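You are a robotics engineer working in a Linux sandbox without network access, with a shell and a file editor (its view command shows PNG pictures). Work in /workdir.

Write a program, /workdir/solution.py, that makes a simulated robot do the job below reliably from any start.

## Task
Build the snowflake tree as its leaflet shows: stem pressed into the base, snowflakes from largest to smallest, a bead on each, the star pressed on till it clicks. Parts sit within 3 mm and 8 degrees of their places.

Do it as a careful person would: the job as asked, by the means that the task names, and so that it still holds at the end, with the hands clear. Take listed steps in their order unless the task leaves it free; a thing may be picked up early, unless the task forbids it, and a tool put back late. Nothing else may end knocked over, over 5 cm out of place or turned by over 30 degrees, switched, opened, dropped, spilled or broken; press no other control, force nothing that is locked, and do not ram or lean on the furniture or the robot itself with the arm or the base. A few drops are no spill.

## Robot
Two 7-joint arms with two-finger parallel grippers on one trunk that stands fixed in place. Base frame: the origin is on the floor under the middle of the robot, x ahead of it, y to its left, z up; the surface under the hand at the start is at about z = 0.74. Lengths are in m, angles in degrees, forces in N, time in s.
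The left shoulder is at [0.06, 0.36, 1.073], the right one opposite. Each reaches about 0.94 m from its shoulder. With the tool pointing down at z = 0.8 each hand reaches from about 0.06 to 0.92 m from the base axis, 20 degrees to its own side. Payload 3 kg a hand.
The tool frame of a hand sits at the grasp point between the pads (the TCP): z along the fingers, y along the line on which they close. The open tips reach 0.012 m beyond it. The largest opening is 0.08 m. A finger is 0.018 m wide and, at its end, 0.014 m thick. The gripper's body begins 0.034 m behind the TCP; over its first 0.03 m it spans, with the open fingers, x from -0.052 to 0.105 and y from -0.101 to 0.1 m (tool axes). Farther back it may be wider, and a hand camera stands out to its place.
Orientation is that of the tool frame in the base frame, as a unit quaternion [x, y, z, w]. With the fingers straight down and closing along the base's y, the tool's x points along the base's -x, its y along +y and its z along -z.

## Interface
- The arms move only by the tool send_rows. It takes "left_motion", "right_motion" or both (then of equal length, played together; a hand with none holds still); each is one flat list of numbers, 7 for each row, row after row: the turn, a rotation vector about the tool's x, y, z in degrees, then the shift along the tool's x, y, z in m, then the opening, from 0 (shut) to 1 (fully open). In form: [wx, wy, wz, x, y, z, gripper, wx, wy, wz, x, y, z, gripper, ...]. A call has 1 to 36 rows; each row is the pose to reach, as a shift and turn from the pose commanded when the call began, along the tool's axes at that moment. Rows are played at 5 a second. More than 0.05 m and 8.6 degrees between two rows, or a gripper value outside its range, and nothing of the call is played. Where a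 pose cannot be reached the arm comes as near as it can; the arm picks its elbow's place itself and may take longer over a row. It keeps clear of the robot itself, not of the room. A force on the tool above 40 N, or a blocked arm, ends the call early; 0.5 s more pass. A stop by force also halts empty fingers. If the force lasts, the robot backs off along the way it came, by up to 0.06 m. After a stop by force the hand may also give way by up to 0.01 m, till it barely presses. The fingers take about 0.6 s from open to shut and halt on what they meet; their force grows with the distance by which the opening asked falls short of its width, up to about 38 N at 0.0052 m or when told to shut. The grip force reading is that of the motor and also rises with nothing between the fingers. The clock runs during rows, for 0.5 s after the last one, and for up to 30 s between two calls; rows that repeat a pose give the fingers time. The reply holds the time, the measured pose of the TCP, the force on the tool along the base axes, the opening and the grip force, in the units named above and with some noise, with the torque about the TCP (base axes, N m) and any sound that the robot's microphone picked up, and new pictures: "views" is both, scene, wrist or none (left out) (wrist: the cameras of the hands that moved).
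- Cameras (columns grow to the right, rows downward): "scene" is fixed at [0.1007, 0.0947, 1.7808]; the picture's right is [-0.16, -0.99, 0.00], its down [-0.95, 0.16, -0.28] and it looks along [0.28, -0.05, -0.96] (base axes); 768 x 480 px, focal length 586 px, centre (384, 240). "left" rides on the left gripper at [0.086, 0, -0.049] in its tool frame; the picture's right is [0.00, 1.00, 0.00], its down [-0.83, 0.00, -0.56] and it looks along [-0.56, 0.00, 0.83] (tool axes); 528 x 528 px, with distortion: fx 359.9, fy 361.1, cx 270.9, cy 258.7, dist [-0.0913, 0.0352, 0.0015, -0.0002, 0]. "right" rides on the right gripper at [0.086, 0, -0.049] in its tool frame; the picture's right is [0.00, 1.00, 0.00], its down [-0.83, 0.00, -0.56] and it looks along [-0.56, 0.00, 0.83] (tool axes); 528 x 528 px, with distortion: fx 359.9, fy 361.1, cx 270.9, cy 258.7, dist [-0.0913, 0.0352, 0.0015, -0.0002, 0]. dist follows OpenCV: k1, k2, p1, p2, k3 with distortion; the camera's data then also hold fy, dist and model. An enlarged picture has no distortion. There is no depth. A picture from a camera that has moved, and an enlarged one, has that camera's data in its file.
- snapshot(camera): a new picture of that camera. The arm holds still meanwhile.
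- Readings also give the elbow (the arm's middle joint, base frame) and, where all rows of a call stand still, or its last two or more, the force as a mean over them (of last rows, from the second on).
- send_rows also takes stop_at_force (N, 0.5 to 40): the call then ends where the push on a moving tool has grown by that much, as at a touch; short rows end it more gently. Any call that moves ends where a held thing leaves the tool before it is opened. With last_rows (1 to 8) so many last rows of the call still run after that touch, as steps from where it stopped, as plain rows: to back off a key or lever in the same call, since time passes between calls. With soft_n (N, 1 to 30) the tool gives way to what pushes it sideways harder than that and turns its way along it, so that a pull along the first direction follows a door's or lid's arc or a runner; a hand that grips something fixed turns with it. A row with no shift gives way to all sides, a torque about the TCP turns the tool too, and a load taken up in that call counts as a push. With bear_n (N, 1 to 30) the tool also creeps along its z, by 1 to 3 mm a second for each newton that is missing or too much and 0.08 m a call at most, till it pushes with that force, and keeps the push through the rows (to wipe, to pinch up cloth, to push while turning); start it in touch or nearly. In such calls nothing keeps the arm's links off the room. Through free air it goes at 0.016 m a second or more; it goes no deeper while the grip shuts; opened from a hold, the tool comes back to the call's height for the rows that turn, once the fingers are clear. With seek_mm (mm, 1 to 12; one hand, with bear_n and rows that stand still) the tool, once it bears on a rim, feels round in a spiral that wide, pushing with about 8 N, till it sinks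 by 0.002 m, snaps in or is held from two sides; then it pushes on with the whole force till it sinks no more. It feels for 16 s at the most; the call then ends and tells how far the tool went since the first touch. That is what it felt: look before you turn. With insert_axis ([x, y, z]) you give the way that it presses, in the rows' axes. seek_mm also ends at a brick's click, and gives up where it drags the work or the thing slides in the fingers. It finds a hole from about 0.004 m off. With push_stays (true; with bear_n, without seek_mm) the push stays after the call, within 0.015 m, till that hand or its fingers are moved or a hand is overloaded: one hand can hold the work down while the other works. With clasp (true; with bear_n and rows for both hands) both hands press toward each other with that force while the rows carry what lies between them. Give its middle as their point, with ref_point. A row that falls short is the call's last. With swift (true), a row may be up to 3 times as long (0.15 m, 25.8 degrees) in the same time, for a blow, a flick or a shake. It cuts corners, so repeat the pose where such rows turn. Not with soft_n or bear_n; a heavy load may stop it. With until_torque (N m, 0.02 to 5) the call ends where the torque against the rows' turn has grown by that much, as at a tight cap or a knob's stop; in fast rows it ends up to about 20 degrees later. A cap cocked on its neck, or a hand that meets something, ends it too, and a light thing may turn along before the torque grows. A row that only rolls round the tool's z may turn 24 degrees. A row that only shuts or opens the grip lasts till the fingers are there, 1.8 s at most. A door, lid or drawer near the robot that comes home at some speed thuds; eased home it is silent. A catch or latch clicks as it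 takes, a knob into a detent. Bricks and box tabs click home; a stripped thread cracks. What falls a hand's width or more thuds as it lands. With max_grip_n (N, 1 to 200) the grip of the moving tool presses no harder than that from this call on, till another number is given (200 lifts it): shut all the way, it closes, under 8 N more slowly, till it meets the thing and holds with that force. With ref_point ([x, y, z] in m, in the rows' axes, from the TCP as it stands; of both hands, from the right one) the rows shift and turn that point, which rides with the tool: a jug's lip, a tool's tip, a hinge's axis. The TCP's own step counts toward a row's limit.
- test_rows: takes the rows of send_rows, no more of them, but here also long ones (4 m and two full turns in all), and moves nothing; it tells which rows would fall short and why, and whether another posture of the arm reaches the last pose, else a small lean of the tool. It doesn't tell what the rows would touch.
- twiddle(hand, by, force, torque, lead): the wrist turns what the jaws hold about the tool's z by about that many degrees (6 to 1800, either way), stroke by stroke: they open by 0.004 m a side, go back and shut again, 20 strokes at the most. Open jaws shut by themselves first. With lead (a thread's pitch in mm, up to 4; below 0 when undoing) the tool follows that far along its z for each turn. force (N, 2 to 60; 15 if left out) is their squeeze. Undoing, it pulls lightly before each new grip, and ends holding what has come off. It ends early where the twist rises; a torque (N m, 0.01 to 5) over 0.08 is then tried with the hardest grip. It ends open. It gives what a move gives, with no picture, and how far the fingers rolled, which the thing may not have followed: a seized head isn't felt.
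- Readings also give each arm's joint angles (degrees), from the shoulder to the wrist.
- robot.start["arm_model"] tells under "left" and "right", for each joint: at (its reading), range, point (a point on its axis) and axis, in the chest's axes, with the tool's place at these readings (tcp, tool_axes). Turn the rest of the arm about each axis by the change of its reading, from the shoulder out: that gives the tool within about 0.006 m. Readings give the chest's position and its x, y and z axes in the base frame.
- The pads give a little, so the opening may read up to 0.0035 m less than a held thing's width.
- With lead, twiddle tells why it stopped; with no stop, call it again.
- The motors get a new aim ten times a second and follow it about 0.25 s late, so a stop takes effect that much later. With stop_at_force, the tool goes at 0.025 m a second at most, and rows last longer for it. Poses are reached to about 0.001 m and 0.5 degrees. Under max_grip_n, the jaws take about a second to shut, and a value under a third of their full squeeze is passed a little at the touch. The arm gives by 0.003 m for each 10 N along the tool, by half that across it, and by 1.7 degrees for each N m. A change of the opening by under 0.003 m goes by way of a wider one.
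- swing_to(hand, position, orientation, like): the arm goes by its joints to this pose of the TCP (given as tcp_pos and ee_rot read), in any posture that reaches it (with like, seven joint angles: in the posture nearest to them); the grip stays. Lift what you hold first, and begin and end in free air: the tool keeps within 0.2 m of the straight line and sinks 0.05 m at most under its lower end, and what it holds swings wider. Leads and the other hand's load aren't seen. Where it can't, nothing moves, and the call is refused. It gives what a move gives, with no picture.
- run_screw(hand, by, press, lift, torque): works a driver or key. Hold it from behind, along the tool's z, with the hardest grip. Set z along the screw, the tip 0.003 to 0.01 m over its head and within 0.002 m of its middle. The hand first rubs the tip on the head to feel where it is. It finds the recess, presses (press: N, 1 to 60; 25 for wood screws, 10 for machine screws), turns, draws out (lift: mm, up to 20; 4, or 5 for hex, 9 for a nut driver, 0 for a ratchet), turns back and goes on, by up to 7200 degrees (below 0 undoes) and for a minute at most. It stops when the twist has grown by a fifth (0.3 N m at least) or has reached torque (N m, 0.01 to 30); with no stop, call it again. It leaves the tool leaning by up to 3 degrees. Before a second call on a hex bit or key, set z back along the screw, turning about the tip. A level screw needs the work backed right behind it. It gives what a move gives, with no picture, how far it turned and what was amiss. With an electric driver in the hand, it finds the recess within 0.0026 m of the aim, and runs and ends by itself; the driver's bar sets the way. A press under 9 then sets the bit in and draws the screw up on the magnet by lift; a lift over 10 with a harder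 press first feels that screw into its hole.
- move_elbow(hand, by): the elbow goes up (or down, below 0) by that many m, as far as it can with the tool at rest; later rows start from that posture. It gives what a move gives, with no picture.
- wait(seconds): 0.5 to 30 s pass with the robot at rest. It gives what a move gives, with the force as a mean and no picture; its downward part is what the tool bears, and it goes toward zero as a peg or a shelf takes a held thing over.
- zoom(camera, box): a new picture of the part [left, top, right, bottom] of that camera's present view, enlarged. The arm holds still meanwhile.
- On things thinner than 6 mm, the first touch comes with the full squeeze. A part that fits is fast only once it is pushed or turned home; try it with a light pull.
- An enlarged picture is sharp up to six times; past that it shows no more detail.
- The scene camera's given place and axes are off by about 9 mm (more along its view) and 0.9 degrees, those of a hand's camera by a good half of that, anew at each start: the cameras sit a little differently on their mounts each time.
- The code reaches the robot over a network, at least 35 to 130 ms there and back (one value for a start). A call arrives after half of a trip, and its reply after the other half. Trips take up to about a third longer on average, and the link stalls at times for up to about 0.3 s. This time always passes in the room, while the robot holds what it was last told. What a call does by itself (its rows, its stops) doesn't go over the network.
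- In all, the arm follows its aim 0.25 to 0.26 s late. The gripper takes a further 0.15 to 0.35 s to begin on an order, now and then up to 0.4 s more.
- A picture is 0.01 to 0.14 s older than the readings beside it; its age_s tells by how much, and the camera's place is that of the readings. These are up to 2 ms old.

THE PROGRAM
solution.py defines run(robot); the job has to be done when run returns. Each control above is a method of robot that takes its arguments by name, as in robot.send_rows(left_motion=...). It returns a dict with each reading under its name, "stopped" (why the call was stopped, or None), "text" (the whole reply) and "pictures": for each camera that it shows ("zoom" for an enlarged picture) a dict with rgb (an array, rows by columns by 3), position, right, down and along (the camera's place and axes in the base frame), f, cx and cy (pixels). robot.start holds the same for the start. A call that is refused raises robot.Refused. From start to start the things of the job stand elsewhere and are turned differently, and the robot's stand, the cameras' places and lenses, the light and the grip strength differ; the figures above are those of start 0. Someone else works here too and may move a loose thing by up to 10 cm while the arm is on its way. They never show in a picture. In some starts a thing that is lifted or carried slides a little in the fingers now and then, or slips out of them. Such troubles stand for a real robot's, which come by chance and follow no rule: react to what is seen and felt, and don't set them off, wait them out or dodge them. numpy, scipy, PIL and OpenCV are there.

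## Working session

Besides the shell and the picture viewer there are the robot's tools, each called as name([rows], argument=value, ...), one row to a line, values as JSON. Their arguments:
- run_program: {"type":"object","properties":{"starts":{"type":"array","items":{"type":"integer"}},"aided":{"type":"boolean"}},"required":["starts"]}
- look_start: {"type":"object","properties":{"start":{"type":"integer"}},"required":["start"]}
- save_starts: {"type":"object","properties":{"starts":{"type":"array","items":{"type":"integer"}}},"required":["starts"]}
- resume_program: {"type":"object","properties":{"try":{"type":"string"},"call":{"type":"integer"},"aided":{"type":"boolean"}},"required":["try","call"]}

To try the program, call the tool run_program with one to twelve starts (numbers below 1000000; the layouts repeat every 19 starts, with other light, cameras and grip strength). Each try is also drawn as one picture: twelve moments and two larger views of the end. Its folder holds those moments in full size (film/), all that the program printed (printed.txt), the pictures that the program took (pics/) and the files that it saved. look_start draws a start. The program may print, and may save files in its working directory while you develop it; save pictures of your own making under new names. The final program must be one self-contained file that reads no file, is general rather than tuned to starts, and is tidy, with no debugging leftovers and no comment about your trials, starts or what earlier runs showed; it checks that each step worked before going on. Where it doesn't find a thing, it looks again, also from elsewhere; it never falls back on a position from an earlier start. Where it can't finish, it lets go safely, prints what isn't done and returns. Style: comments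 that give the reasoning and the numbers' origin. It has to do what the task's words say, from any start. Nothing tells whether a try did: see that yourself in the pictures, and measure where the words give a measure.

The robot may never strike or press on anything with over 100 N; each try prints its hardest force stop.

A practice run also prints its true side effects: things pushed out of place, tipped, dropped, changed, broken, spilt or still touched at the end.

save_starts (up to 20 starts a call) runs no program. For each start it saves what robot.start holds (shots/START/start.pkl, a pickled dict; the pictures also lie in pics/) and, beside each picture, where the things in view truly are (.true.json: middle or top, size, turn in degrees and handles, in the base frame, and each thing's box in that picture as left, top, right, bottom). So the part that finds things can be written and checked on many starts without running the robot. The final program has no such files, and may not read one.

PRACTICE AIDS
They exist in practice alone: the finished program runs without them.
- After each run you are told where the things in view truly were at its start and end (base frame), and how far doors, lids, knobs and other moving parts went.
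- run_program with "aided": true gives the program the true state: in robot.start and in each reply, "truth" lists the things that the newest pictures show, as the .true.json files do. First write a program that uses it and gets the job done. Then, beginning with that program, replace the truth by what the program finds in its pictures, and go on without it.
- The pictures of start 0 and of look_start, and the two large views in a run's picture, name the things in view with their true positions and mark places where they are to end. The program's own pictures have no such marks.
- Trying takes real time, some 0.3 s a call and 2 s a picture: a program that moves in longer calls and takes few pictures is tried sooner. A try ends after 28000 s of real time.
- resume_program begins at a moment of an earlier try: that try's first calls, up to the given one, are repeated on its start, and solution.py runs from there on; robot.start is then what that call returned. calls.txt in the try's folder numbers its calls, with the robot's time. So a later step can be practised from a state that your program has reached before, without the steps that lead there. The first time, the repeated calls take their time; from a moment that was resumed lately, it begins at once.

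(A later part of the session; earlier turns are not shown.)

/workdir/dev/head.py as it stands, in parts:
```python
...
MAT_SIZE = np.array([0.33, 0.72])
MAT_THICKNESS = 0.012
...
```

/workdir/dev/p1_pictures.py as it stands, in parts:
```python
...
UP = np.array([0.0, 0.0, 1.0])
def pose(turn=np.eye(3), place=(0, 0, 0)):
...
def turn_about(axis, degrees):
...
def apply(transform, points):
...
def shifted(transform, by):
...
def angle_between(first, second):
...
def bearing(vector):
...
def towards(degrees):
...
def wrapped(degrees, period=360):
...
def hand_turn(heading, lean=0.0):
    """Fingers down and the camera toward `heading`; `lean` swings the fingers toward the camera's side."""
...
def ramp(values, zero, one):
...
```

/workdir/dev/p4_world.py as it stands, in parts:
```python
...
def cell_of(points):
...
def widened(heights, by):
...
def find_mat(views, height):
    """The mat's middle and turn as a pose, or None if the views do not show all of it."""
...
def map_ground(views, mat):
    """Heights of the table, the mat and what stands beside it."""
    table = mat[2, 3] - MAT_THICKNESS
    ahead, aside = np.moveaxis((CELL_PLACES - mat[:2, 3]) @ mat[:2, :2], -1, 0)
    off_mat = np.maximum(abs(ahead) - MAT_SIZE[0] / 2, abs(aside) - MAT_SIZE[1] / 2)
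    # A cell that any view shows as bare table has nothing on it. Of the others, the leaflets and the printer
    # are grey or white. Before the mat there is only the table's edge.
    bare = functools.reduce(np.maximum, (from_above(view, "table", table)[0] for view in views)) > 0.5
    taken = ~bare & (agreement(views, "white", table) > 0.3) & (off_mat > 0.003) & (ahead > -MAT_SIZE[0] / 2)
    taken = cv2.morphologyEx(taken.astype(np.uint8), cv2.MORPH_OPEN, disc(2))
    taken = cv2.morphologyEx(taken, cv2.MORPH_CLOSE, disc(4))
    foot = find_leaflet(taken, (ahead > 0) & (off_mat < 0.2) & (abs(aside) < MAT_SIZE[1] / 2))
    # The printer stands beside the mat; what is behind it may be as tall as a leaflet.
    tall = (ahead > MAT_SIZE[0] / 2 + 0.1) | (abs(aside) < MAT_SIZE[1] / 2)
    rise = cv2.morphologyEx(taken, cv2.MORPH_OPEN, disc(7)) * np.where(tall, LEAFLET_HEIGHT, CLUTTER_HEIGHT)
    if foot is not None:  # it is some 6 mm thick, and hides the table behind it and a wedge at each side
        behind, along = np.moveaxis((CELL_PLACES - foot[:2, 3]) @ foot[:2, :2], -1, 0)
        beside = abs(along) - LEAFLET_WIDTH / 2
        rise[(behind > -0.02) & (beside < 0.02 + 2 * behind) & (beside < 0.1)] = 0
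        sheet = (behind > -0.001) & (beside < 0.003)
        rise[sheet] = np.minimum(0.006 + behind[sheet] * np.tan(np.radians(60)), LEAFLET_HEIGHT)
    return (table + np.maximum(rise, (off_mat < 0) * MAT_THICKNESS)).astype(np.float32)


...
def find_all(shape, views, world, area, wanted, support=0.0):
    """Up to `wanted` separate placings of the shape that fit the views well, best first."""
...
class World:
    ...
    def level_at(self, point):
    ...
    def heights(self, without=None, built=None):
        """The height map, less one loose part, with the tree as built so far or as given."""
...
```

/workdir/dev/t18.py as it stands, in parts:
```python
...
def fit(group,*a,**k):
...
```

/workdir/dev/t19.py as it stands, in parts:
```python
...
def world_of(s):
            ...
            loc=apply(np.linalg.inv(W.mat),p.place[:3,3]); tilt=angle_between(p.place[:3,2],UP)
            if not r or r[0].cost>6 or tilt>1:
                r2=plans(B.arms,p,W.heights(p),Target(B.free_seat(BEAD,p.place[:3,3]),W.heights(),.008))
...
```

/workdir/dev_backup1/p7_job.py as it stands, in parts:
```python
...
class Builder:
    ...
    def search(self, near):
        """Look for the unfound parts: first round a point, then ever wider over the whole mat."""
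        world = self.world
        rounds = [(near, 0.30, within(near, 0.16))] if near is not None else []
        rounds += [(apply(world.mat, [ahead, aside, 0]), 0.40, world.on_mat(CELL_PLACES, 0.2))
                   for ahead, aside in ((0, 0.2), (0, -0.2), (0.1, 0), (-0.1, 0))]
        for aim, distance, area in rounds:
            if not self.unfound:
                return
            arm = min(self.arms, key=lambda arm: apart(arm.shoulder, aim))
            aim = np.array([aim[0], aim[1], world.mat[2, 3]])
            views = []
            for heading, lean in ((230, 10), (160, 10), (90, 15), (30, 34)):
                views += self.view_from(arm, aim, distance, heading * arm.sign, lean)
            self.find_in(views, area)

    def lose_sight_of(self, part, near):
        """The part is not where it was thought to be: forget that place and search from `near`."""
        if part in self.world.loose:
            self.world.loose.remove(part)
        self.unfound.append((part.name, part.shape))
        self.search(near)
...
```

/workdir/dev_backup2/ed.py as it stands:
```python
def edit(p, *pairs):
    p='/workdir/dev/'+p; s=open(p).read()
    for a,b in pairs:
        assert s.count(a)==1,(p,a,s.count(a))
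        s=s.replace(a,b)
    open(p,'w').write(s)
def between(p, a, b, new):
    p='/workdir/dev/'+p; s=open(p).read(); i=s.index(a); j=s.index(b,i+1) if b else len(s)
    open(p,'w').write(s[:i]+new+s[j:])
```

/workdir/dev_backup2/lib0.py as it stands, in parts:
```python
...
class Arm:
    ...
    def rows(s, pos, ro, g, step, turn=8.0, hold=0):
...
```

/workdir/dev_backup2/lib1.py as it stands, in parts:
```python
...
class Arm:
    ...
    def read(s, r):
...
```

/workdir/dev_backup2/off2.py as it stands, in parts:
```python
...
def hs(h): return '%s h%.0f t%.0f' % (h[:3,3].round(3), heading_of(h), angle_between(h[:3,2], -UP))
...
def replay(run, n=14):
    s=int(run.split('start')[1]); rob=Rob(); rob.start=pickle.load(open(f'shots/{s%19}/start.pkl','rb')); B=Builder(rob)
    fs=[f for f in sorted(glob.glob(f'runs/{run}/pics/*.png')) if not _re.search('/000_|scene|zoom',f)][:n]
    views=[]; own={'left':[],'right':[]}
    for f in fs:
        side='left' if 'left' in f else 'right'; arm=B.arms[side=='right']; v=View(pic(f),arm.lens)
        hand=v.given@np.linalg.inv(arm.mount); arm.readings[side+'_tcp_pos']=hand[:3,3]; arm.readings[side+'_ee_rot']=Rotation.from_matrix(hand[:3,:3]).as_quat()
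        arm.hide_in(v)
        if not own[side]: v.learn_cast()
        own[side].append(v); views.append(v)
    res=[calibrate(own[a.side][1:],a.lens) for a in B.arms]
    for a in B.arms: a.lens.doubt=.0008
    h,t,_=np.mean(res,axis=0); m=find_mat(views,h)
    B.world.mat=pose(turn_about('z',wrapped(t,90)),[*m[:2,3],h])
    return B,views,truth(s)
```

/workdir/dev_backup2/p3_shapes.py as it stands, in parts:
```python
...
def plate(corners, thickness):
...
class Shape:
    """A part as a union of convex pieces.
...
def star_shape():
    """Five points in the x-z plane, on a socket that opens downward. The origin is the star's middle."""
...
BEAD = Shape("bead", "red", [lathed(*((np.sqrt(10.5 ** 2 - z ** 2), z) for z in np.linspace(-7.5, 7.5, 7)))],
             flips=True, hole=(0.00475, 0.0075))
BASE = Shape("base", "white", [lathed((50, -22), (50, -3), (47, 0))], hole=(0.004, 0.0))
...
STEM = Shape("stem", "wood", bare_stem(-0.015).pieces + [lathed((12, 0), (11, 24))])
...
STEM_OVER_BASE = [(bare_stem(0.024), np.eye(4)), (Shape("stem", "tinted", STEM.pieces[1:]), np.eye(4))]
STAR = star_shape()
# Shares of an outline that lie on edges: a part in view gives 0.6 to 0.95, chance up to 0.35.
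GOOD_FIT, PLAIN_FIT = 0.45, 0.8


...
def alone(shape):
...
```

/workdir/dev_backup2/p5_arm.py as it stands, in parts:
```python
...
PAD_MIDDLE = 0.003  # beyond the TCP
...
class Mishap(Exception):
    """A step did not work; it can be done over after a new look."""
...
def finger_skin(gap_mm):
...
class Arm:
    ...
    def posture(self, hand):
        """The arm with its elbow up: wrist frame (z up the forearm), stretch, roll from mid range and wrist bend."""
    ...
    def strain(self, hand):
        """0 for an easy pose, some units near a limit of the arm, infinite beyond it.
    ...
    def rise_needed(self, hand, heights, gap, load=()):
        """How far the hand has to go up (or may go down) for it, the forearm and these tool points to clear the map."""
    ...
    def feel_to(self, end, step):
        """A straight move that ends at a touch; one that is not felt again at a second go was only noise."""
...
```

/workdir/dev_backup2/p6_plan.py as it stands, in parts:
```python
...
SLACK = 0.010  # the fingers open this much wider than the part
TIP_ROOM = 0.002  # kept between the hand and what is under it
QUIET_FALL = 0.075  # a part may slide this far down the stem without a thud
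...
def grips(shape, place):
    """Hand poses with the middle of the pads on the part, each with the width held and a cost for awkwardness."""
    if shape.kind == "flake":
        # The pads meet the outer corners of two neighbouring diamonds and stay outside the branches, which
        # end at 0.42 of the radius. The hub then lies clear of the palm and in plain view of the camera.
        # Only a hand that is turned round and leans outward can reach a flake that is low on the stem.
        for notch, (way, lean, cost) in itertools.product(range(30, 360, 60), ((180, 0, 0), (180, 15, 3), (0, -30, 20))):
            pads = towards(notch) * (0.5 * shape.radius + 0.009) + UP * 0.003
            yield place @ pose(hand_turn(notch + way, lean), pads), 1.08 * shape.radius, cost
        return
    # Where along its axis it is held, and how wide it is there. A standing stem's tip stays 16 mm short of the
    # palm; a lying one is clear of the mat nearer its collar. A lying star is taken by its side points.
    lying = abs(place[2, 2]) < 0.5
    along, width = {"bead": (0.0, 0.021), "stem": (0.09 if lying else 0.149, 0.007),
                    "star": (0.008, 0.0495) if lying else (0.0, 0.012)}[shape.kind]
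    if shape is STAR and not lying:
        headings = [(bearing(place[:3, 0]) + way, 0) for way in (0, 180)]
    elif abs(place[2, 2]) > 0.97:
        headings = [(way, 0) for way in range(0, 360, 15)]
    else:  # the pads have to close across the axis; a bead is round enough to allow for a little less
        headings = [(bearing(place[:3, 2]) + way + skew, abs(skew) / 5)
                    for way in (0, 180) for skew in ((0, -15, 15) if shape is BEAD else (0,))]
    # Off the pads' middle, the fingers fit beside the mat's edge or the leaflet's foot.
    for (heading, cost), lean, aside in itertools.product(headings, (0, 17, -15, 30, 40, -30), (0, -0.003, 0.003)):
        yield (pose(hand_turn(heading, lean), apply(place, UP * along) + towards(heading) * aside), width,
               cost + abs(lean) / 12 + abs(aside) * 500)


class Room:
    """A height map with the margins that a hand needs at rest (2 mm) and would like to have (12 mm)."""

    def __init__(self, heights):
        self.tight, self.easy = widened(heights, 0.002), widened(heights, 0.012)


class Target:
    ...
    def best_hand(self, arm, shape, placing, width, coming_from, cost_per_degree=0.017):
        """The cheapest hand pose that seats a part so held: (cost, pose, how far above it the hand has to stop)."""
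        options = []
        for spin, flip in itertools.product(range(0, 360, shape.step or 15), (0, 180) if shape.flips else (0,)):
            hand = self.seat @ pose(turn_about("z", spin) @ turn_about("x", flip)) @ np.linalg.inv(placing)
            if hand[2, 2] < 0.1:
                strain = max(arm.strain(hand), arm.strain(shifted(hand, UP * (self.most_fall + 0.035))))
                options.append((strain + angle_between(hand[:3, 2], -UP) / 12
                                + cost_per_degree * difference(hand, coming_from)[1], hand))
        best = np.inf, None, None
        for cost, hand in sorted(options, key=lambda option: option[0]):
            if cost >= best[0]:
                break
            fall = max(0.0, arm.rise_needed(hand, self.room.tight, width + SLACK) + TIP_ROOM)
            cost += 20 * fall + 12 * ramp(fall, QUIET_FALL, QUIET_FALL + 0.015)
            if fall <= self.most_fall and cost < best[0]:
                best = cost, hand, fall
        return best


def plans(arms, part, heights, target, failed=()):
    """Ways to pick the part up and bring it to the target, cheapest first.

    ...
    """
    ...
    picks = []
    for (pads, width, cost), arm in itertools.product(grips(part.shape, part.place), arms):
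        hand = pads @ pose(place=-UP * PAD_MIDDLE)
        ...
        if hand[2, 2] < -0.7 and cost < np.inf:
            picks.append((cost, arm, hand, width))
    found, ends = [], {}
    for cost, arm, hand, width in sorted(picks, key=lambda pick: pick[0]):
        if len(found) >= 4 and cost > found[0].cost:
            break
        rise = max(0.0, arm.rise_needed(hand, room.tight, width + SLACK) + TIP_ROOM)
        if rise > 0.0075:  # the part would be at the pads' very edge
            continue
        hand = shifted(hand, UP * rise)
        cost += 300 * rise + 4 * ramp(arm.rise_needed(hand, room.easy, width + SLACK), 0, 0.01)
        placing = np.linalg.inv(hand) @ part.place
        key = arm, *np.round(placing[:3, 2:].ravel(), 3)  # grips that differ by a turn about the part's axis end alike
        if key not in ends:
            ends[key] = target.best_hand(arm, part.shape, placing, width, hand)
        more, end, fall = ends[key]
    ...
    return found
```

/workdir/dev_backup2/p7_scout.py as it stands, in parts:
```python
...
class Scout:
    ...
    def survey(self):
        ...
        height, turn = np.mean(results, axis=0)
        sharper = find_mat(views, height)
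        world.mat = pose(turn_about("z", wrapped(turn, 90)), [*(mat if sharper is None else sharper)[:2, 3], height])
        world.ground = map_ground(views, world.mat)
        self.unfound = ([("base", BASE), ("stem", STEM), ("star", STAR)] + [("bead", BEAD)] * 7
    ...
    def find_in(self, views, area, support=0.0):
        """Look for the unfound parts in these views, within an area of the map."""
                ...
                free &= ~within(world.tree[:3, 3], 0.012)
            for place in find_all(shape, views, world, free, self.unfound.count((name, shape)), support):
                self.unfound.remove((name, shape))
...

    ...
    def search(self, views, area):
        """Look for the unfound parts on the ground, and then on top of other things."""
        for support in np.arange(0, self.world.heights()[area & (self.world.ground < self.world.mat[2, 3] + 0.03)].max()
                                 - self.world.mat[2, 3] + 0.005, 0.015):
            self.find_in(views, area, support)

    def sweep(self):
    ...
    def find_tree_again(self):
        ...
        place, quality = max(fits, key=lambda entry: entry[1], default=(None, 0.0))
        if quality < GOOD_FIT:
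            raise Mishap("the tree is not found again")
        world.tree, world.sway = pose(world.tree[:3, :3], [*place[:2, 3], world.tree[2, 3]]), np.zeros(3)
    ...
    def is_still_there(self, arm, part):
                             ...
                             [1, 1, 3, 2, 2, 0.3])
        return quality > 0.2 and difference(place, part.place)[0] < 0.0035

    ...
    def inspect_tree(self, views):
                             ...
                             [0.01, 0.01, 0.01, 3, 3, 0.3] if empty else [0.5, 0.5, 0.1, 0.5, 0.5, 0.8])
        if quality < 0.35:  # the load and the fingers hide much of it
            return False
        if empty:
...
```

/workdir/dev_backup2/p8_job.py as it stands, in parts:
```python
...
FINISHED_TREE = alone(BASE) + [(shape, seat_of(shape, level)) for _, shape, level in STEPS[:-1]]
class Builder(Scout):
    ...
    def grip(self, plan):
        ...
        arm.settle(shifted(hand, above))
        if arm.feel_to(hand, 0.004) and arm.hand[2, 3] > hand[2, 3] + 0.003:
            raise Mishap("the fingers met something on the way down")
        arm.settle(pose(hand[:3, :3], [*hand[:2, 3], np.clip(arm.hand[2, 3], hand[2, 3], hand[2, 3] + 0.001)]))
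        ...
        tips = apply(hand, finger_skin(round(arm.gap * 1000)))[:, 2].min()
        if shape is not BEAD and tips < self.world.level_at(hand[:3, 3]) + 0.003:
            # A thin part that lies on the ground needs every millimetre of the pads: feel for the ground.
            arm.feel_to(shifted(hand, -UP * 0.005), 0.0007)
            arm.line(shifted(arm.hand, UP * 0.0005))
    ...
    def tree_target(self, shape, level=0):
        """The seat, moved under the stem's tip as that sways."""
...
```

```bash
cd /workdir; cat > dev/yaws.py <<'EOF'
import pickle,glob,sys,numpy as np
w=lambda d,p:(d+p/2)%p-p/2
for run in sys.argv[1:]:
    last={}; print('==',run)
    for f in sorted(glob.glob(f'runs/{run}/d*.pkl')):
        d=pickle.load(open(f,'rb')); T=d['truth']; stem=[t for t in T if 'stem' in t['name']]
        out=[]
        for t in T:
            if stem and ('flake' in t['name'] or 'stem' in t['name']) and np.hypot(*(np.array(t['centre'][:2])-stem[0]['centre'][:2]))<.005:
                k='stem' if 'stem' in t['name'] else 'f%d'%round((.114-max(t['size'][:2]))/.01+1)
                if k!='stem' and t['centre'][2]>.8+.019*int(k[1])+.004: continue
                y=t['yaw'] if k=='stem' else w(t['yaw']+(90 if 'green' in t['name'] else 0),60)
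                if k not in last or abs(y-last[k])>(1.9 if k=='stem' else .9): out.append('%s %.0f'%(k,y)); last[k]=y
        if out: print(f[-7:-4],d['who'],d['kind'],*out,end=' | ')
    print()
EOF
python dev/yaws.py 017_start{2,6,18,13,3,7}
```

```text
== 017_start2
001 inspect bead stem -90 | 009 inspect_load stem stem -73 | 020 check_seat flake f1 4 | 037 check_seat flake f2 0 | 046 check_seat bead f1 5 f2 1 | 058 check_seat flake f3 -1 | 077 check_seat flake f1 4 f2 0 f4 -1 | 085 inspect_load bead f1 5 f2 1 | 086 check_seat bead f4 0 | 094 check_seat flake f4 -1 f5 0 | 106 check_seat bead f4 0 | 114 check_seat flake f6 0 | 130 inspect_load flake f7 0 | 
== 017_start6
001 inspect bead stem -90 | 009 inspect_load stem stem -71 | 022 check_seat flake f1 4 | 039 check_seat flake f2 1 | 057 check_seat flake f3 0 | 076 check_seat flake f4 0 | 085 check_seat bead f3 1 | 093 check_seat flake f5 0 | 103 check_seat bead f3 0 | 111 check_seat flake f6 -1 | 
== 017_start18
001 inspect stem stem -90 | 003 inspect_load stem stem -87 | 015 check_seat flake f1 0 | 033 check_seat flake f2 0 | 050 check_seat flake f3 0 | 071 check_seat flake f4 0 | 088 check_seat flake f5 6 | 105 check_seat flake f6 0 | 121 inspect_load flake f7 0 | 
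== 017_start13
001 inspect bead stem -90 | 008 inspect_load stem stem -87 | 021 check_seat flake f1 -1 | 039 check_seat flake f2 0 | 056 check_seat flake f3 0 | 073 check_seat flake f4 3 | 090 check_seat flake f5 0 | 107 check_seat flake f6 2 | 123 inspect_load flake f7 0 | 
== 017_start3
001 inspect stem stem -90 | 003 inspect_load stem stem -78 | 015 check_seat flake f1 0 | 032 check_seat flake f2 1 | 049 check_seat flake f3 0 | 057 inspect_load bead f3 1 | 067 check_seat flake f4 0 | 084 check_seat flake f5 0 | 101 check_seat flake f6 -2 | 117 inspect_load flake f7 0 | 
== 017_start7
001 inspect stem stem -90 | 003 inspect_load stem stem -76 | 014 check_seat flake f1 -1 | 022 inspect_load bead f1 0 | 031 check_seat flake f2 0 | 039 inspect_load bead f1 -1 | 040 check_seat bead f1 0 | 056 check_seat flake f3 0 | 073 check_seat flake f4 0 | 090 check_seat flake f5 0 | 098 inspect_load bead f2 1 | 107 check_seat flake f6 0 | 123 inspect_load flake f7 0 | 
```

```bash
cd /workdir; g(){ awk -v a="fit$2" -v b="fit$3" '$0~a{p=1} p{print} $0~b{if(p) exit}' runs/017_start$1/log.txt | cut -c1-190; echo; }; g 18 082 088; g 2 014 020; g 13 067 073; python dev/mont.py /tmp/a.png 3 450 0 runs/017_start18/f08[678].jpg runs/017_start18/f067.jpg runs/017_start13/f071.jpg runs/017_start13/f073.jpg
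```

```text
[327 602s]   fit082 inspect flake q 0.99 d [-0.3  0.5  0.3] 0.2 deg tilt 0.1 ERR [-0.7  0.6 -0.4] yaw -0.0 truetilt 0
[330 606s]   fit083 is_still_there flake q 0.95 d [0.1 0.1 0.2] 0.2 deg tilt 0.2 ERR [-0.6  0.7 -0.5] yaw -0.0 truetilt 0
[332 610s] thread ['flake 5']
[333 611s]     move_elbow
[334 615s]   travel left [0.516 0.071 0.969] head -180 tilt 0 J [-102   -8  133  127    8   47   27] model roll -78 bend 47
[335 615s]   fit084 inspect_load flake q 0.95 d [-0.5 -0.4  0.7] 0.9 deg tilt 0.5 ERR [-0.   0.7 -0.2] yaw -0.0 truetilt 1
[335 615s]   fit085 inspect_tree stem q 0.58 d [ 0.1  0.5 -0.1] 0.2 deg tilt 0.9 ERR [-0.3  1.1 -1.3] yaw 0.0 truetilt 1
[335 615s]   tree True [0.4896 0.0701] sway [-2.2  1.6]
[338 618s]   fit086 inspect_load flake q 0.94 d [ 0.4  0.3 -0.3] 0.3 deg tilt 0.1 ERR [-0.2  0.7 -0.2] yaw -0.5 truetilt 0
[338 618s]   bring [0.515 0.071 0.88 ] head 179 tilt 1 fall 0.031 cpu 0.9
[340 620s]   fit087 inspect_load flake q 0.93 d [-0.3 -0.1  0.2] 0.2 deg tilt 0.2 ERR [-0.2  0.5 -0.5] yaw -0.1 truetilt 0
[344 626s]   fit088 check_seat flake q 0.76 d [ 1.  -1.   0.4] 6.1 deg tilt 0.7 ERR [-0.7  0.1 -0.3] yaw -0.1 truetilt 0

[113 209s]   fit014 inspect flake q 0.94 d [ 0.2 -0.4 -0. ] 0.2 deg tilt 0.2 ERR [ 0.5 -0.3 -0.9] yaw 0.1 truetilt 0
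[115 212s]   fit015 is_still_there flake q 0.97 d [0.1 0.  0. ] 0.2 deg tilt 0.2 ERR [ 0.6 -0.3 -0.8] yaw 0.1 truetilt 0
[117 216s] thread ['flake 1']
[118 221s]   travel left [ 0.621 -0.061  0.969] head 60 tilt 0 J [ 39  33  -3  87   2  61 -84] model roll 38 bend 61
[119 221s]   fit016 inspect_load flake q 1.00 d [0.2 0.7 0.2] 0.2 deg tilt 0.2 ERR [ 0.4  0.5 -1. ] yaw -0.0 truetilt 0
[119 221s]   fit017 inspect_tree stem q 0.82 d [ 0.5  1.3 -0.3] 0.3 deg tilt 0.1 ERR [ 0.6  0.2 -1.7] yaw 0.0 truetilt 0
[119 221s]   tree True [ 0.6402 -0.0301] sway [0.2 1.3]
[122 223s]   fit018 inspect_load flake q 1.00 d [-0.2 -0.2 -0.3] 0.1 deg tilt 0.2 ERR [ 0.2 -0.2 -0.7] yaw 0.4 truetilt 0
[122 223s]   bring [ 0.621 -0.061  0.805] head 60 tilt 0 fall 0.065 cpu 0.8
[124 226s]   fit019 inspect_load flake q 1.00 d [ 0.3 -0.1  0.3] 0.1 deg tilt 0.3 ERR [ 0.7 -0.1 -0. ] yaw -0.1 truetilt 0
[128 234s]   fit020 check_seat flake q 0.87 d [0.2 1.2 0.6] 4.6 deg tilt 0.8 ERR [ 0.5  0.3 -0.2] yaw 0.5 truetilt 1

[259 456s]   fit067 inspect flake q 0.99 d [0.8 0.3 0.1] 0.3 deg tilt 0.3 ERR [ 0.3  0.6 -1. ] yaw -0.0 truetilt 0
[262 460s]   fit068 is_still_there flake q 0.99 d [0. 0. 0.] 0.3 deg tilt 0.3 ERR [ 0.3  0.7 -1. ] yaw -0.0 truetilt 0
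[264 464s] thread ['flake 4']
[265 468s]   travel right [ 0.616 -0.116  0.969] head -150 tilt 0 J [  3  17  22 113  -8  51  -1] model roll 39 bend 51
[266 468s]   fit069 inspect_load flake q 0.62 d [-0.  -0.1  0.7] 0.7 deg tilt 0.4 ERR [ 0.6  0.3 -0.5] yaw -0.5 truetilt 0
[266 468s]   fit070 inspect_tree stem q 0.45 d [ 0.  -0.2 -0.1] 0.3 deg tilt 0.5 ERR [-0.3 -0.1 -1.7] yaw 0.0 truetilt 0
[266 468s]   tree True [ 0.59   -0.1293] sway [-0.6 -1.5]
[270 472s]   fit071 inspect_load flake q 0.66 d [-0.3  0.2 -0.1] 0.3 deg tilt 0.5 ERR [-0.   0.3 -1. ] yaw 0.0 truetilt 0
[270 472s]   bring [ 0.616 -0.116  0.862] head -150 tilt 0 fall 0.008 cpu 2.2
[272 476s]   fit072 inspect_load flake q 0.72 d [ 0.9 -1.1 -1. ] 4.0 deg tilt 2.7 ERR [-0.4  0.8 -0.4] yaw 0.0 truetilt 3
[276 484s]   fit073 check_seat flake q 0.72 d [ 1.3 -0.6  0.5] 3.2 deg tilt 0.8 ERR [-0.   0.3 -0.5] yaw 0.1 truetilt 1
```

View /tmp/a.png

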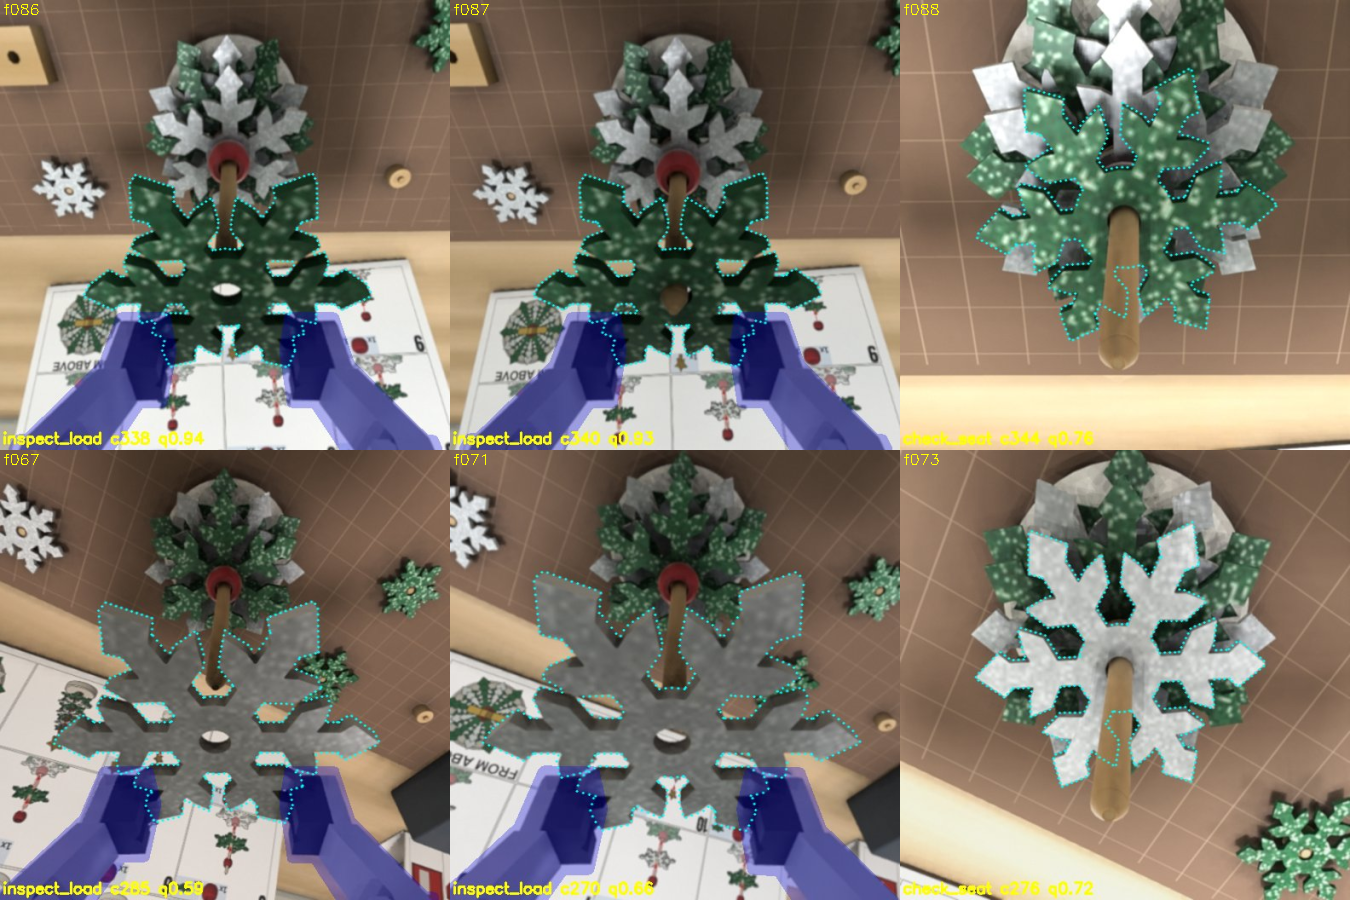

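```bash
cd /workdir; cat > /tmp/e.py <<'EOF'
exec(open('dev/ed.py').read())
edit('p3_shapes.py',('''STAR = star_shape()
''','''STAR = star_shape()
MAT = Shape("mat", "mat", [plate(itertools.product(*np.outer(MAT_SIZE, (-0.5, 0.5))), MAT_THICKNESS)
                           - UP * MAT_THICKNESS / 2])
'''))
edit('p4_world.py',('''    return (table + np.maximum(rise, (off_mat < 0) * MAT_THICKNESS)).astype(np.float32)
''','''    # The mat is mapped 1 mm small: beads lean on its edge, and a finger may graze that.
    return (table + np.maximum(rise, (off_mat < -0.001) * MAT_THICKNESS)).astype(np.float32)
'''))
edit('p6_plan.py',('TIP_ROOM = 0.002  # kept between the hand and what is under it','TIP_ROOM = 0.003  # kept between the hand and what is under it: the errors of the map and of the arm'),
('for way in (0, 180) for skew in ((0, -15, 15) if shape is BEAD else (0,))]','for way in (0, 180) for skew in (range(-15, 16, 5) if shape is BEAD else (0,))]'),
('''    for (heading, cost), lean, aside in itertools.product(headings, (0, 17, -15, 30, 40, -30), (0, -0.003, 0.003)):
        yield (pose(hand_turn(heading, lean), apply(place, UP * along) + towards(heading) * aside), width,
               cost + abs(lean) / 12 + abs(aside) * 500)
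''','''    for (heading, cost), lean, aside in itertools.product(headings, (0, 17, -15, 30, 40, -30), (0, -3, 3, -5, 5)):
        pads = apply(place, UP * along) + towards(heading) * aside / 1000
        yield pose(hand_turn(heading, lean), pads), width, cost + abs(lean) / 12 + aside ** 2 / 6
'''),
('''    """A height map with the margins that a hand needs at rest (2 mm) and would like to have (12 mm)."""

    def __init__(self, heights):
        self.tight, self.easy = widened(heights, 0.002), widened(heights, 0.012)
''','''    """A height map with the margin that a hand needs at rest (2 mm), and with those that it would like to have."""

    def __init__(self, heights):
        self.tight = widened(heights, 0.002)
        self.easy = [widened(heights, margin) for margin in (0.004, 0.012)]
'''),
('''        if rise > 0.0075:  # the part would be at the pads' very edge
            continue
        hand = shifted(hand, UP * rise)
        cost += 300 * rise + 4 * ramp(arm.rise_needed(hand, room.easy, width + SLACK), 0, 0.01)
''','''        hand = shifted(hand, UP * rise)
        across, _, along = (pads - hand[:3, 3]) @ hand[:3, :3]
        if abs(across) > 0.006 or along > 0.0115:  # the part would be at the pads' very edge
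            continue
        cost += 300 * rise + sum(4 * ramp(arm.rise_needed(hand, easy, width + SLACK), 0, 0.01) for easy in room.easy)
'''),
('''            break
        rise = max(0.0, arm''','''            break
        pads = apply(hand, UP * PAD_MIDDLE)
        rise = max(0.0, arm'''),
('''            cost += 20 * fall + 12 * ramp(fall, QUIET_FALL, QUIET_FALL + 0.015)
''','''            # A falling flake may turn by some degrees.
            cost += (100 if shape.step else 20) * fall + 12 * ramp(fall, QUIET_FALL, QUIET_FALL + 0.015)
'''))
edit('p7_scout.py',('''        sharper = find_mat(views, height)
        world.mat = pose(turn_about("z", wrapped(turn, 90)), [*(mat if sharper is None else sharper)[:2, 3], height])
''','''        mat = pose(turn_about("z", wrapped(turn, 90)), [*mat[:2, 3], height])
        for reach in (0.02, 0.005):  # it was first seen through uncalibrated cameras
            mat = world.mat = fit(alone(MAT), mat, views, [0.01, 0.01, 0.1, 20, 20, 0.01], reach=reach)[0]
'''),
('''        for support in np.arange(0, self.world.heights()[area & (self.world.ground < self.world.mat[2, 3] + 0.03)].max()
                                 - self.world.mat[2, 3] + 0.005, 0.015):
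            self.find_in(views, area, support)
''','''        self.find_in(views, area)
        world = self.world
        tops = np.where(world.ground < world.mat[2, 3] + 0.03, world.heights() - world.mat[2, 3], 0)
        for support in np.arange(0.015, STEM.top, 0.015):
            that_high = widened((abs(tops - support) < 0.01).astype(np.uint8), 0.02) > 0
            self.find_in(views, area & that_high, support)
'''),
('''            for place in find_all(shape, views, world, free, self.unfound.count((name, shape)), support):''',
'''            wanted = self.unfound.count((name, shape))
            for place in find_all(shape, views, world, free, wanted, support) if free.any() else ():'''),
('''        if quality < GOOD_FIT:
            raise Mishap("the tree is not found again")''','''        if quality < FAINT_FIT:
            raise Mishap("the tree is not found again")'''),
('''        if quality < 0.35:  # the load and the fingers hide much of it
''','''        if quality < (GOOD_FIT if empty else FAINT_FIT):
'''),
('return quality > 0.2 and difference','return quality > FAINT_FIT and difference'))
edit('p3_shapes.py',('''# Shares of an outline that lie on edges: a part in view gives 0.6 to 0.95, chance up to 0.35.
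GOOD_FIT, PLAIN_FIT = 0.45, 0.8''','''# Shares of an outline that lie on edges. A part in plain view gives 0.6 to 0.95; one that is half hidden or
# lies over its own colour gives about half of that; a place without it next to nothing.
FAINT_FIT, GOOD_FIT, PLAIN_FIT = 0.2, 0.45, 0.8'''))
edit('p8_job.py',('''        if arm.feel_to(hand, 0.004) and arm.hand[2, 3] > hand[2, 3] + 0.003:
''','''        # Slowly where a finger could meet the mat or the table, which do not give.
        touched = arm.feel_to(shifted(hand, UP * 0.015), 0.004) or arm.feel_to(hand, 0.0012)
        if touched and arm.hand[2, 3] > hand[2, 3] + 0.003:
'''),('self.world.level_at(hand[:3, 3]) + 0.003:','self.world.level_at(hand[:3, 3]) + TIP_ROOM + 0.001:'),
('arm.feel_to(shifted(hand, -UP * 0.005), 0.0007)','arm.feel_to(shifted(hand, -UP * 2 * TIP_ROOM), 0.0007)'))
edit('off2.py',('''    B.world.mat=pose(turn_about('z',wrapped(t,90)),[*m[:2,3],h])
''','''    m=pose(turn_about('z',wrapped(t,90)),[*(m[:2,3]+[.012,-.012]),h])
    for reach in (.02,.005): m,q=fit(alone(MAT),m,views,[0.01,0.01,0.1,20,20,0.01],reach=reach)
    B.world.mat=m; print('mat',m[:3,3],'%.2f q %.2f'%(bearing(m[:3,0]),q),end=' ')
'''))
EOF
python /tmp/e.py; (python dev/t18.py 017_start{12,1,15,2,6,7} 016_start0 > /tmp/o1 2>&1 &  python dev/t18.py 017_start{9,18,13,3,5,16} 016_start8 > /tmp/o2 2>&1; wait); cat /tmp/o1 /tmp/o2 | cut -c1-150
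```

```text
mat [0.5504 0.0706 0.7511] -0.07 q 0.87 017_start12 unfound [] true q [0.82 0.84 0.86 0.88 0.88 0.89 0.94] false q [] others min 0.69 cpu 33
mat [ 0.6492 -0.1304  0.7513] -0.00 q 0.92 017_start1 unfound [] true q [0.78 0.8  0.84 0.85 0.85 0.86 0.92] false q [] others min 0.63 cpu 39
mat [0.4505 0.0202 0.7516] 0.02 q 0.92 017_start15 unfound [] true q [0.82 0.93 0.95 0.96 0.96 0.96 1.  ] false q [] others min 0.67 cpu 27
mat [ 0.6002 -0.03    0.7512] 0.05 q 0.90 017_start2 unfound [] true q [0.91 0.91 0.91 0.92 0.92 0.92 0.94] false q [] others min 0.67 cpu 23
mat [ 0.6501 -0.0301  0.7511] 0.06 q 0.92 017_start6 unfound [] true q [0.79 0.81 0.84 0.85 0.85 0.86 0.92] false q [] others min 0.62 cpu 26
mat [ 0.6498 -0.0294  0.7514] 0.15 q 0.90 017_start7 unfound [] true q [0.82 0.9  0.9  0.92 0.93 0.94 0.97] false q [] others min 0.70 cpu 27
mat [0.4499 0.0206 0.7513] 0.08 q 0.89 016_start0 unfound [] true q [0.94 0.95 0.96 0.97 0.98 0.98 0.99] false q [] others min 0.72 cpu 21
mat [ 0.6511 -0.0794  0.7515] 0.01 q 0.88 017_start9 unfound [] true q [0.69 0.78 0.84 0.85 0.86 0.87 0.93] false q [] others min 0.61 cpu 41
mat [0.4494 0.0702 0.7513] 0.03 q 0.90 017_start18 unfound [] true q [0.83 0.84 0.84 0.85 0.88 0.89 0.9 ] false q [] others min 0.62 cpu 33
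mat [ 0.5495 -0.1294  0.751 ] 0.01 q 0.92 017_start13 unfound [] true q [0.81 0.84 0.86 0.88 0.89 0.96 0.96] false q [] others min 0.63 cpu 27
mat [0.6995 0.0196 0.7513] -0.02 q 0.85 017_start3 unfound [] true q [0.72 0.75 0.76 0.78 0.79 0.81 0.82] false q [] others min 0.62 cpu 38
mat [0.4994 0.0189 0.7511] 0.08 q 0.91 017_start5 unfound [] true q [0.95 0.96 0.97 0.97 0.97 1.   1.  ] false q [] others min 0.76 cpu 19
mat [ 0.6493 -0.0799  0.7515] 0.02 q 0.87 017_start16 unfound [] true q [0.81 0.82 0.83 0.85 0.87 0.87 0.91] false q [] others min 0.64 cpu 26
mat [ 0.55   -0.08    0.7512] 0.02 q 0.92 016_start8 unfound [] true q [0.89 0.89 0.9  0.91 0.91 0.92 0.98] false q [] others min 0.66 cpu 28
```

```bash
cd /workdir; cat > /tmp/e.py <<'EOF'
exec(open('dev/ed.py').read())
edit('p6_plan.py',('''    """Hand poses with the middle of the pads on the part, each with the width held and a cost for awkwardness."""''',
'''    """Ways to hold the part: the pose of the pads' middle, the point held, its width, and a cost for awkwardness."""'''),
('''            pads = towards(notch) * (0.5 * shape.radius + 0.009) + UP * 0.003
            yield place @ pose(hand_turn(notch + way, lean), pads), 1.08 * shape.radius, cost
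''','''            pads = place @ pose(hand_turn(notch + way, lean), towards(notch) * (0.5 * shape.radius + 0.009) + UP * 0.003)
            yield pads, pads[:3, 3], 1.08 * shape.radius, cost
'''),
('''        pads = apply(place, UP * along) + towards(heading) * aside / 1000
        yield pose(hand_turn(heading, lean), pads), width, cost + abs(lean) / 12 + aside ** 2 / 6
''','''        held = apply(place, UP * along)
        pads = pose(hand_turn(heading, lean), held + towards(heading) * aside / 1000)
        yield pads, held, width, cost + abs(lean) / 12 + aside ** 2 / 6
'''),
('for (pads, width, cost), arm in','for (pads, held, width, cost), arm in'),
('picks.append((cost, arm, hand, width))','picks.append((cost, arm, hand, held, width))'),
('for cost, arm, hand, width in sorted(picks','for cost, arm, hand, held, width in sorted(picks'),
('''        pads = apply(hand, UP * PAD_MIDDLE)
''',''),('(pads - hand[:3, 3]) @ hand[:3, :3]','(held - hand[:3, 3]) @ hand[:3, :3]'))
EOF
python /tmp/e.py; sed -i 's/if not r or r\[0\].cost>6 or tilt>1:/if not r or r[0].cost>12 or tilt>20:/' dev/t19.py; (python dev/t19.py 12 1 15 2 6 7 0 > /tmp/o1 2>&1 &  python dev/t19.py 9 18 13 3 5 16 8 > /tmp/o2 2>&1; wait); cat /tmp/o1 /tmp/o2; (python dev/t11.py 0 1 2 3 4 5 6 7 8 > /tmp/o1 2>&1 &  python dev/t11.py 9 10 11 12 13 14 15 16 17 18 > /tmp/o2 2>&1; wait); cat /tmp/o1 /tmp/o2
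```

```text
1 loc [201.  -4.  -3.] tilt 16/178 NONE | aside r [ 0.847 -0.134  0.756] h178 t15 c7.5 rise 5.0
6 loc [189. 185.  -1.] tilt 24/164 l [0.838 0.155 0.756] h164 t15 c10.6 rise 3.2 | aside l [0.838 0.155 0.756] h164 t15 c9.0 rise 3.2
6 loc [  -2. -114.    8.] tilt 0/-135 NONE | aside r [ 0.65  -0.138  0.768] h-105 t17 c17.1 rise 6.7
7 loc [-176. -185.   -2.] tilt 54/-175 l [ 0.472 -0.215  0.762] h5 t30 c13.2 rise 9.6 | aside l [ 0.472 -0.215  0.762] h5 t30 c13.2 rise 9.6
9 loc [159.  79.   8.] tilt 11/-10 l [ 0.809 -0.001  0.768] h180 t15 c13.1 rise 5.6 | aside r [ 0.809 -0.001  0.769] h-0 t17 c9.2 rise 5.8
9 loc [174. -59.   0.] tilt 66/-175 NONE | aside NONE
13 loc [ 36. -94.   8.] tilt 0/-155 NONE | aside r [ 0.586 -0.224  0.766] h-150 t0 c3.5 rise 4.5
5 loc [158.  13.   7.] tilt 0/-14 r [0.66  0.031 0.768] h-15 t17 c12.5 rise 6.7 | aside r [0.658 0.032 0.766] h165 t0 c2.2 rise 4.5
16 loc [129.  24.   8.] tilt 0/1 NONE | aside r [ 0.778 -0.055  0.767] h150 t0 c4.4 rise 4.5
16 loc [  38. -125.    8.] tilt 0/-148 NONE | aside r [ 0.692 -0.205  0.769] h180 t30 c16.0 rise 7.8
8 loc [ -47. -145.    8.] tilt 0/4 r [ 0.499 -0.224  0.768] h165 t15 c12.9 rise 6.5 | aside l [ 0.502 -0.225  0.768] h15 t17 c13.3 rise 6.7
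8 loc [-37. -33.   7.] tilt 0/-12 r [ 0.509 -0.111  0.769] h-30 t30 c12.9 rise 7.8 | aside r [ 0.513 -0.113  0.766] h-165 t0 c2.9 rise 4.5
8 loc [   9. -108.    8.] tilt 0/176 NONE | aside r [ 0.559 -0.187  0.768] h-120 t17 c12.5 rise 6.7
0 [0. 0.] r0/0 l7/66 r5/47 l4/28 r3/9 l0/0 r2/12 l1/0 r1/0
1 [ 0.2  -0.15] r0/0 l10/66 r5/47 r6/28 r1/9 l5/0 r2/12 r1/0 r0/0
2 [ 0.15 -0.05] r0/0 l7/66 r5/47 l3/28 r1/9 l0/0 r2/12 l0/0 r0/0
3 [0.25 0.  ] r3/0 l8/66 r6/47 l5/28 r5/9 l1/0 r7/12 l1/0 r3/0
4 [0.15 0.  ] r0/0 l7/66 r5/47 l3/28 r1/9 l0/0 r2/12 l0/0 r0/0
5 [0.05 0.  ] r0/0 l7/66 r5/47 l4/28 r2/9 l0/0 r2/12 l1/0 r1/0
6 [ 0.2  -0.05] r0/0 l8/66 r5/47 l5/28 r1/9 l1/0 r2/12 l0/0 r0/0
7 [ 0.2  -0.05] r0/0 l8/66 r5/47 l5/28 r1/9 l1/0 r2/12 l2/0 r0/0
8 [ 0.1 -0.1] r0/0 l7/66 r5/47 l3/28 r2/9 l0/0 r2/12 l0/0 r1/0
9 [ 0.2 -0.1] r0/0 l9/66 r5/47 l5/28 r1/9 l1/0 r2/12 l1/0 r0/0
10 [0.1 0. ] r0/0 l7/66 r5/47 l4/28 r2/9 l0/0 r2/12 l0/0 r1/0
11 [ 0.15 -0.05] r0/0 l7/66 r5/47 l3/28 r1/9 l0/0 r2/12 l0/0 r0/0
12 [0.1  0.05] r0/0 l7/66 r5/47 l4/28 r1/9 l0/0 r2/12 l0/0 r0/0
13 [ 0.1  -0.15] r0/0 l7/66 r5/47 l4/28 r2/9 l1/0 r2/12 l0/0 r1/0
14 [ 0.05 -0.05] r0/0 l7/66 r5/47 l4/28 r2/9 l0/0 r2/12 l0/0 r1/0
15 [0. 0.] r0/0 l7/66 r5/47 l4/28 r3/9 l0/0 r2/12 l1/0 r1/0
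16 [ 0.2 -0.1] r0/0 l9/66 r5/47 l5/28 r1/9 l1/0 r2/12 l1/0 r0/0
17 [0.1 0. ] r0/0 l7/66 r5/47 l4/28 r2/9 l0/0 r2/12 l0/0 r1/0
18 [0.   0.05] r0/0 l7/66 r5/47 l5/28 r2/9 l0/0 r2/12 l1/0 r1/0
```

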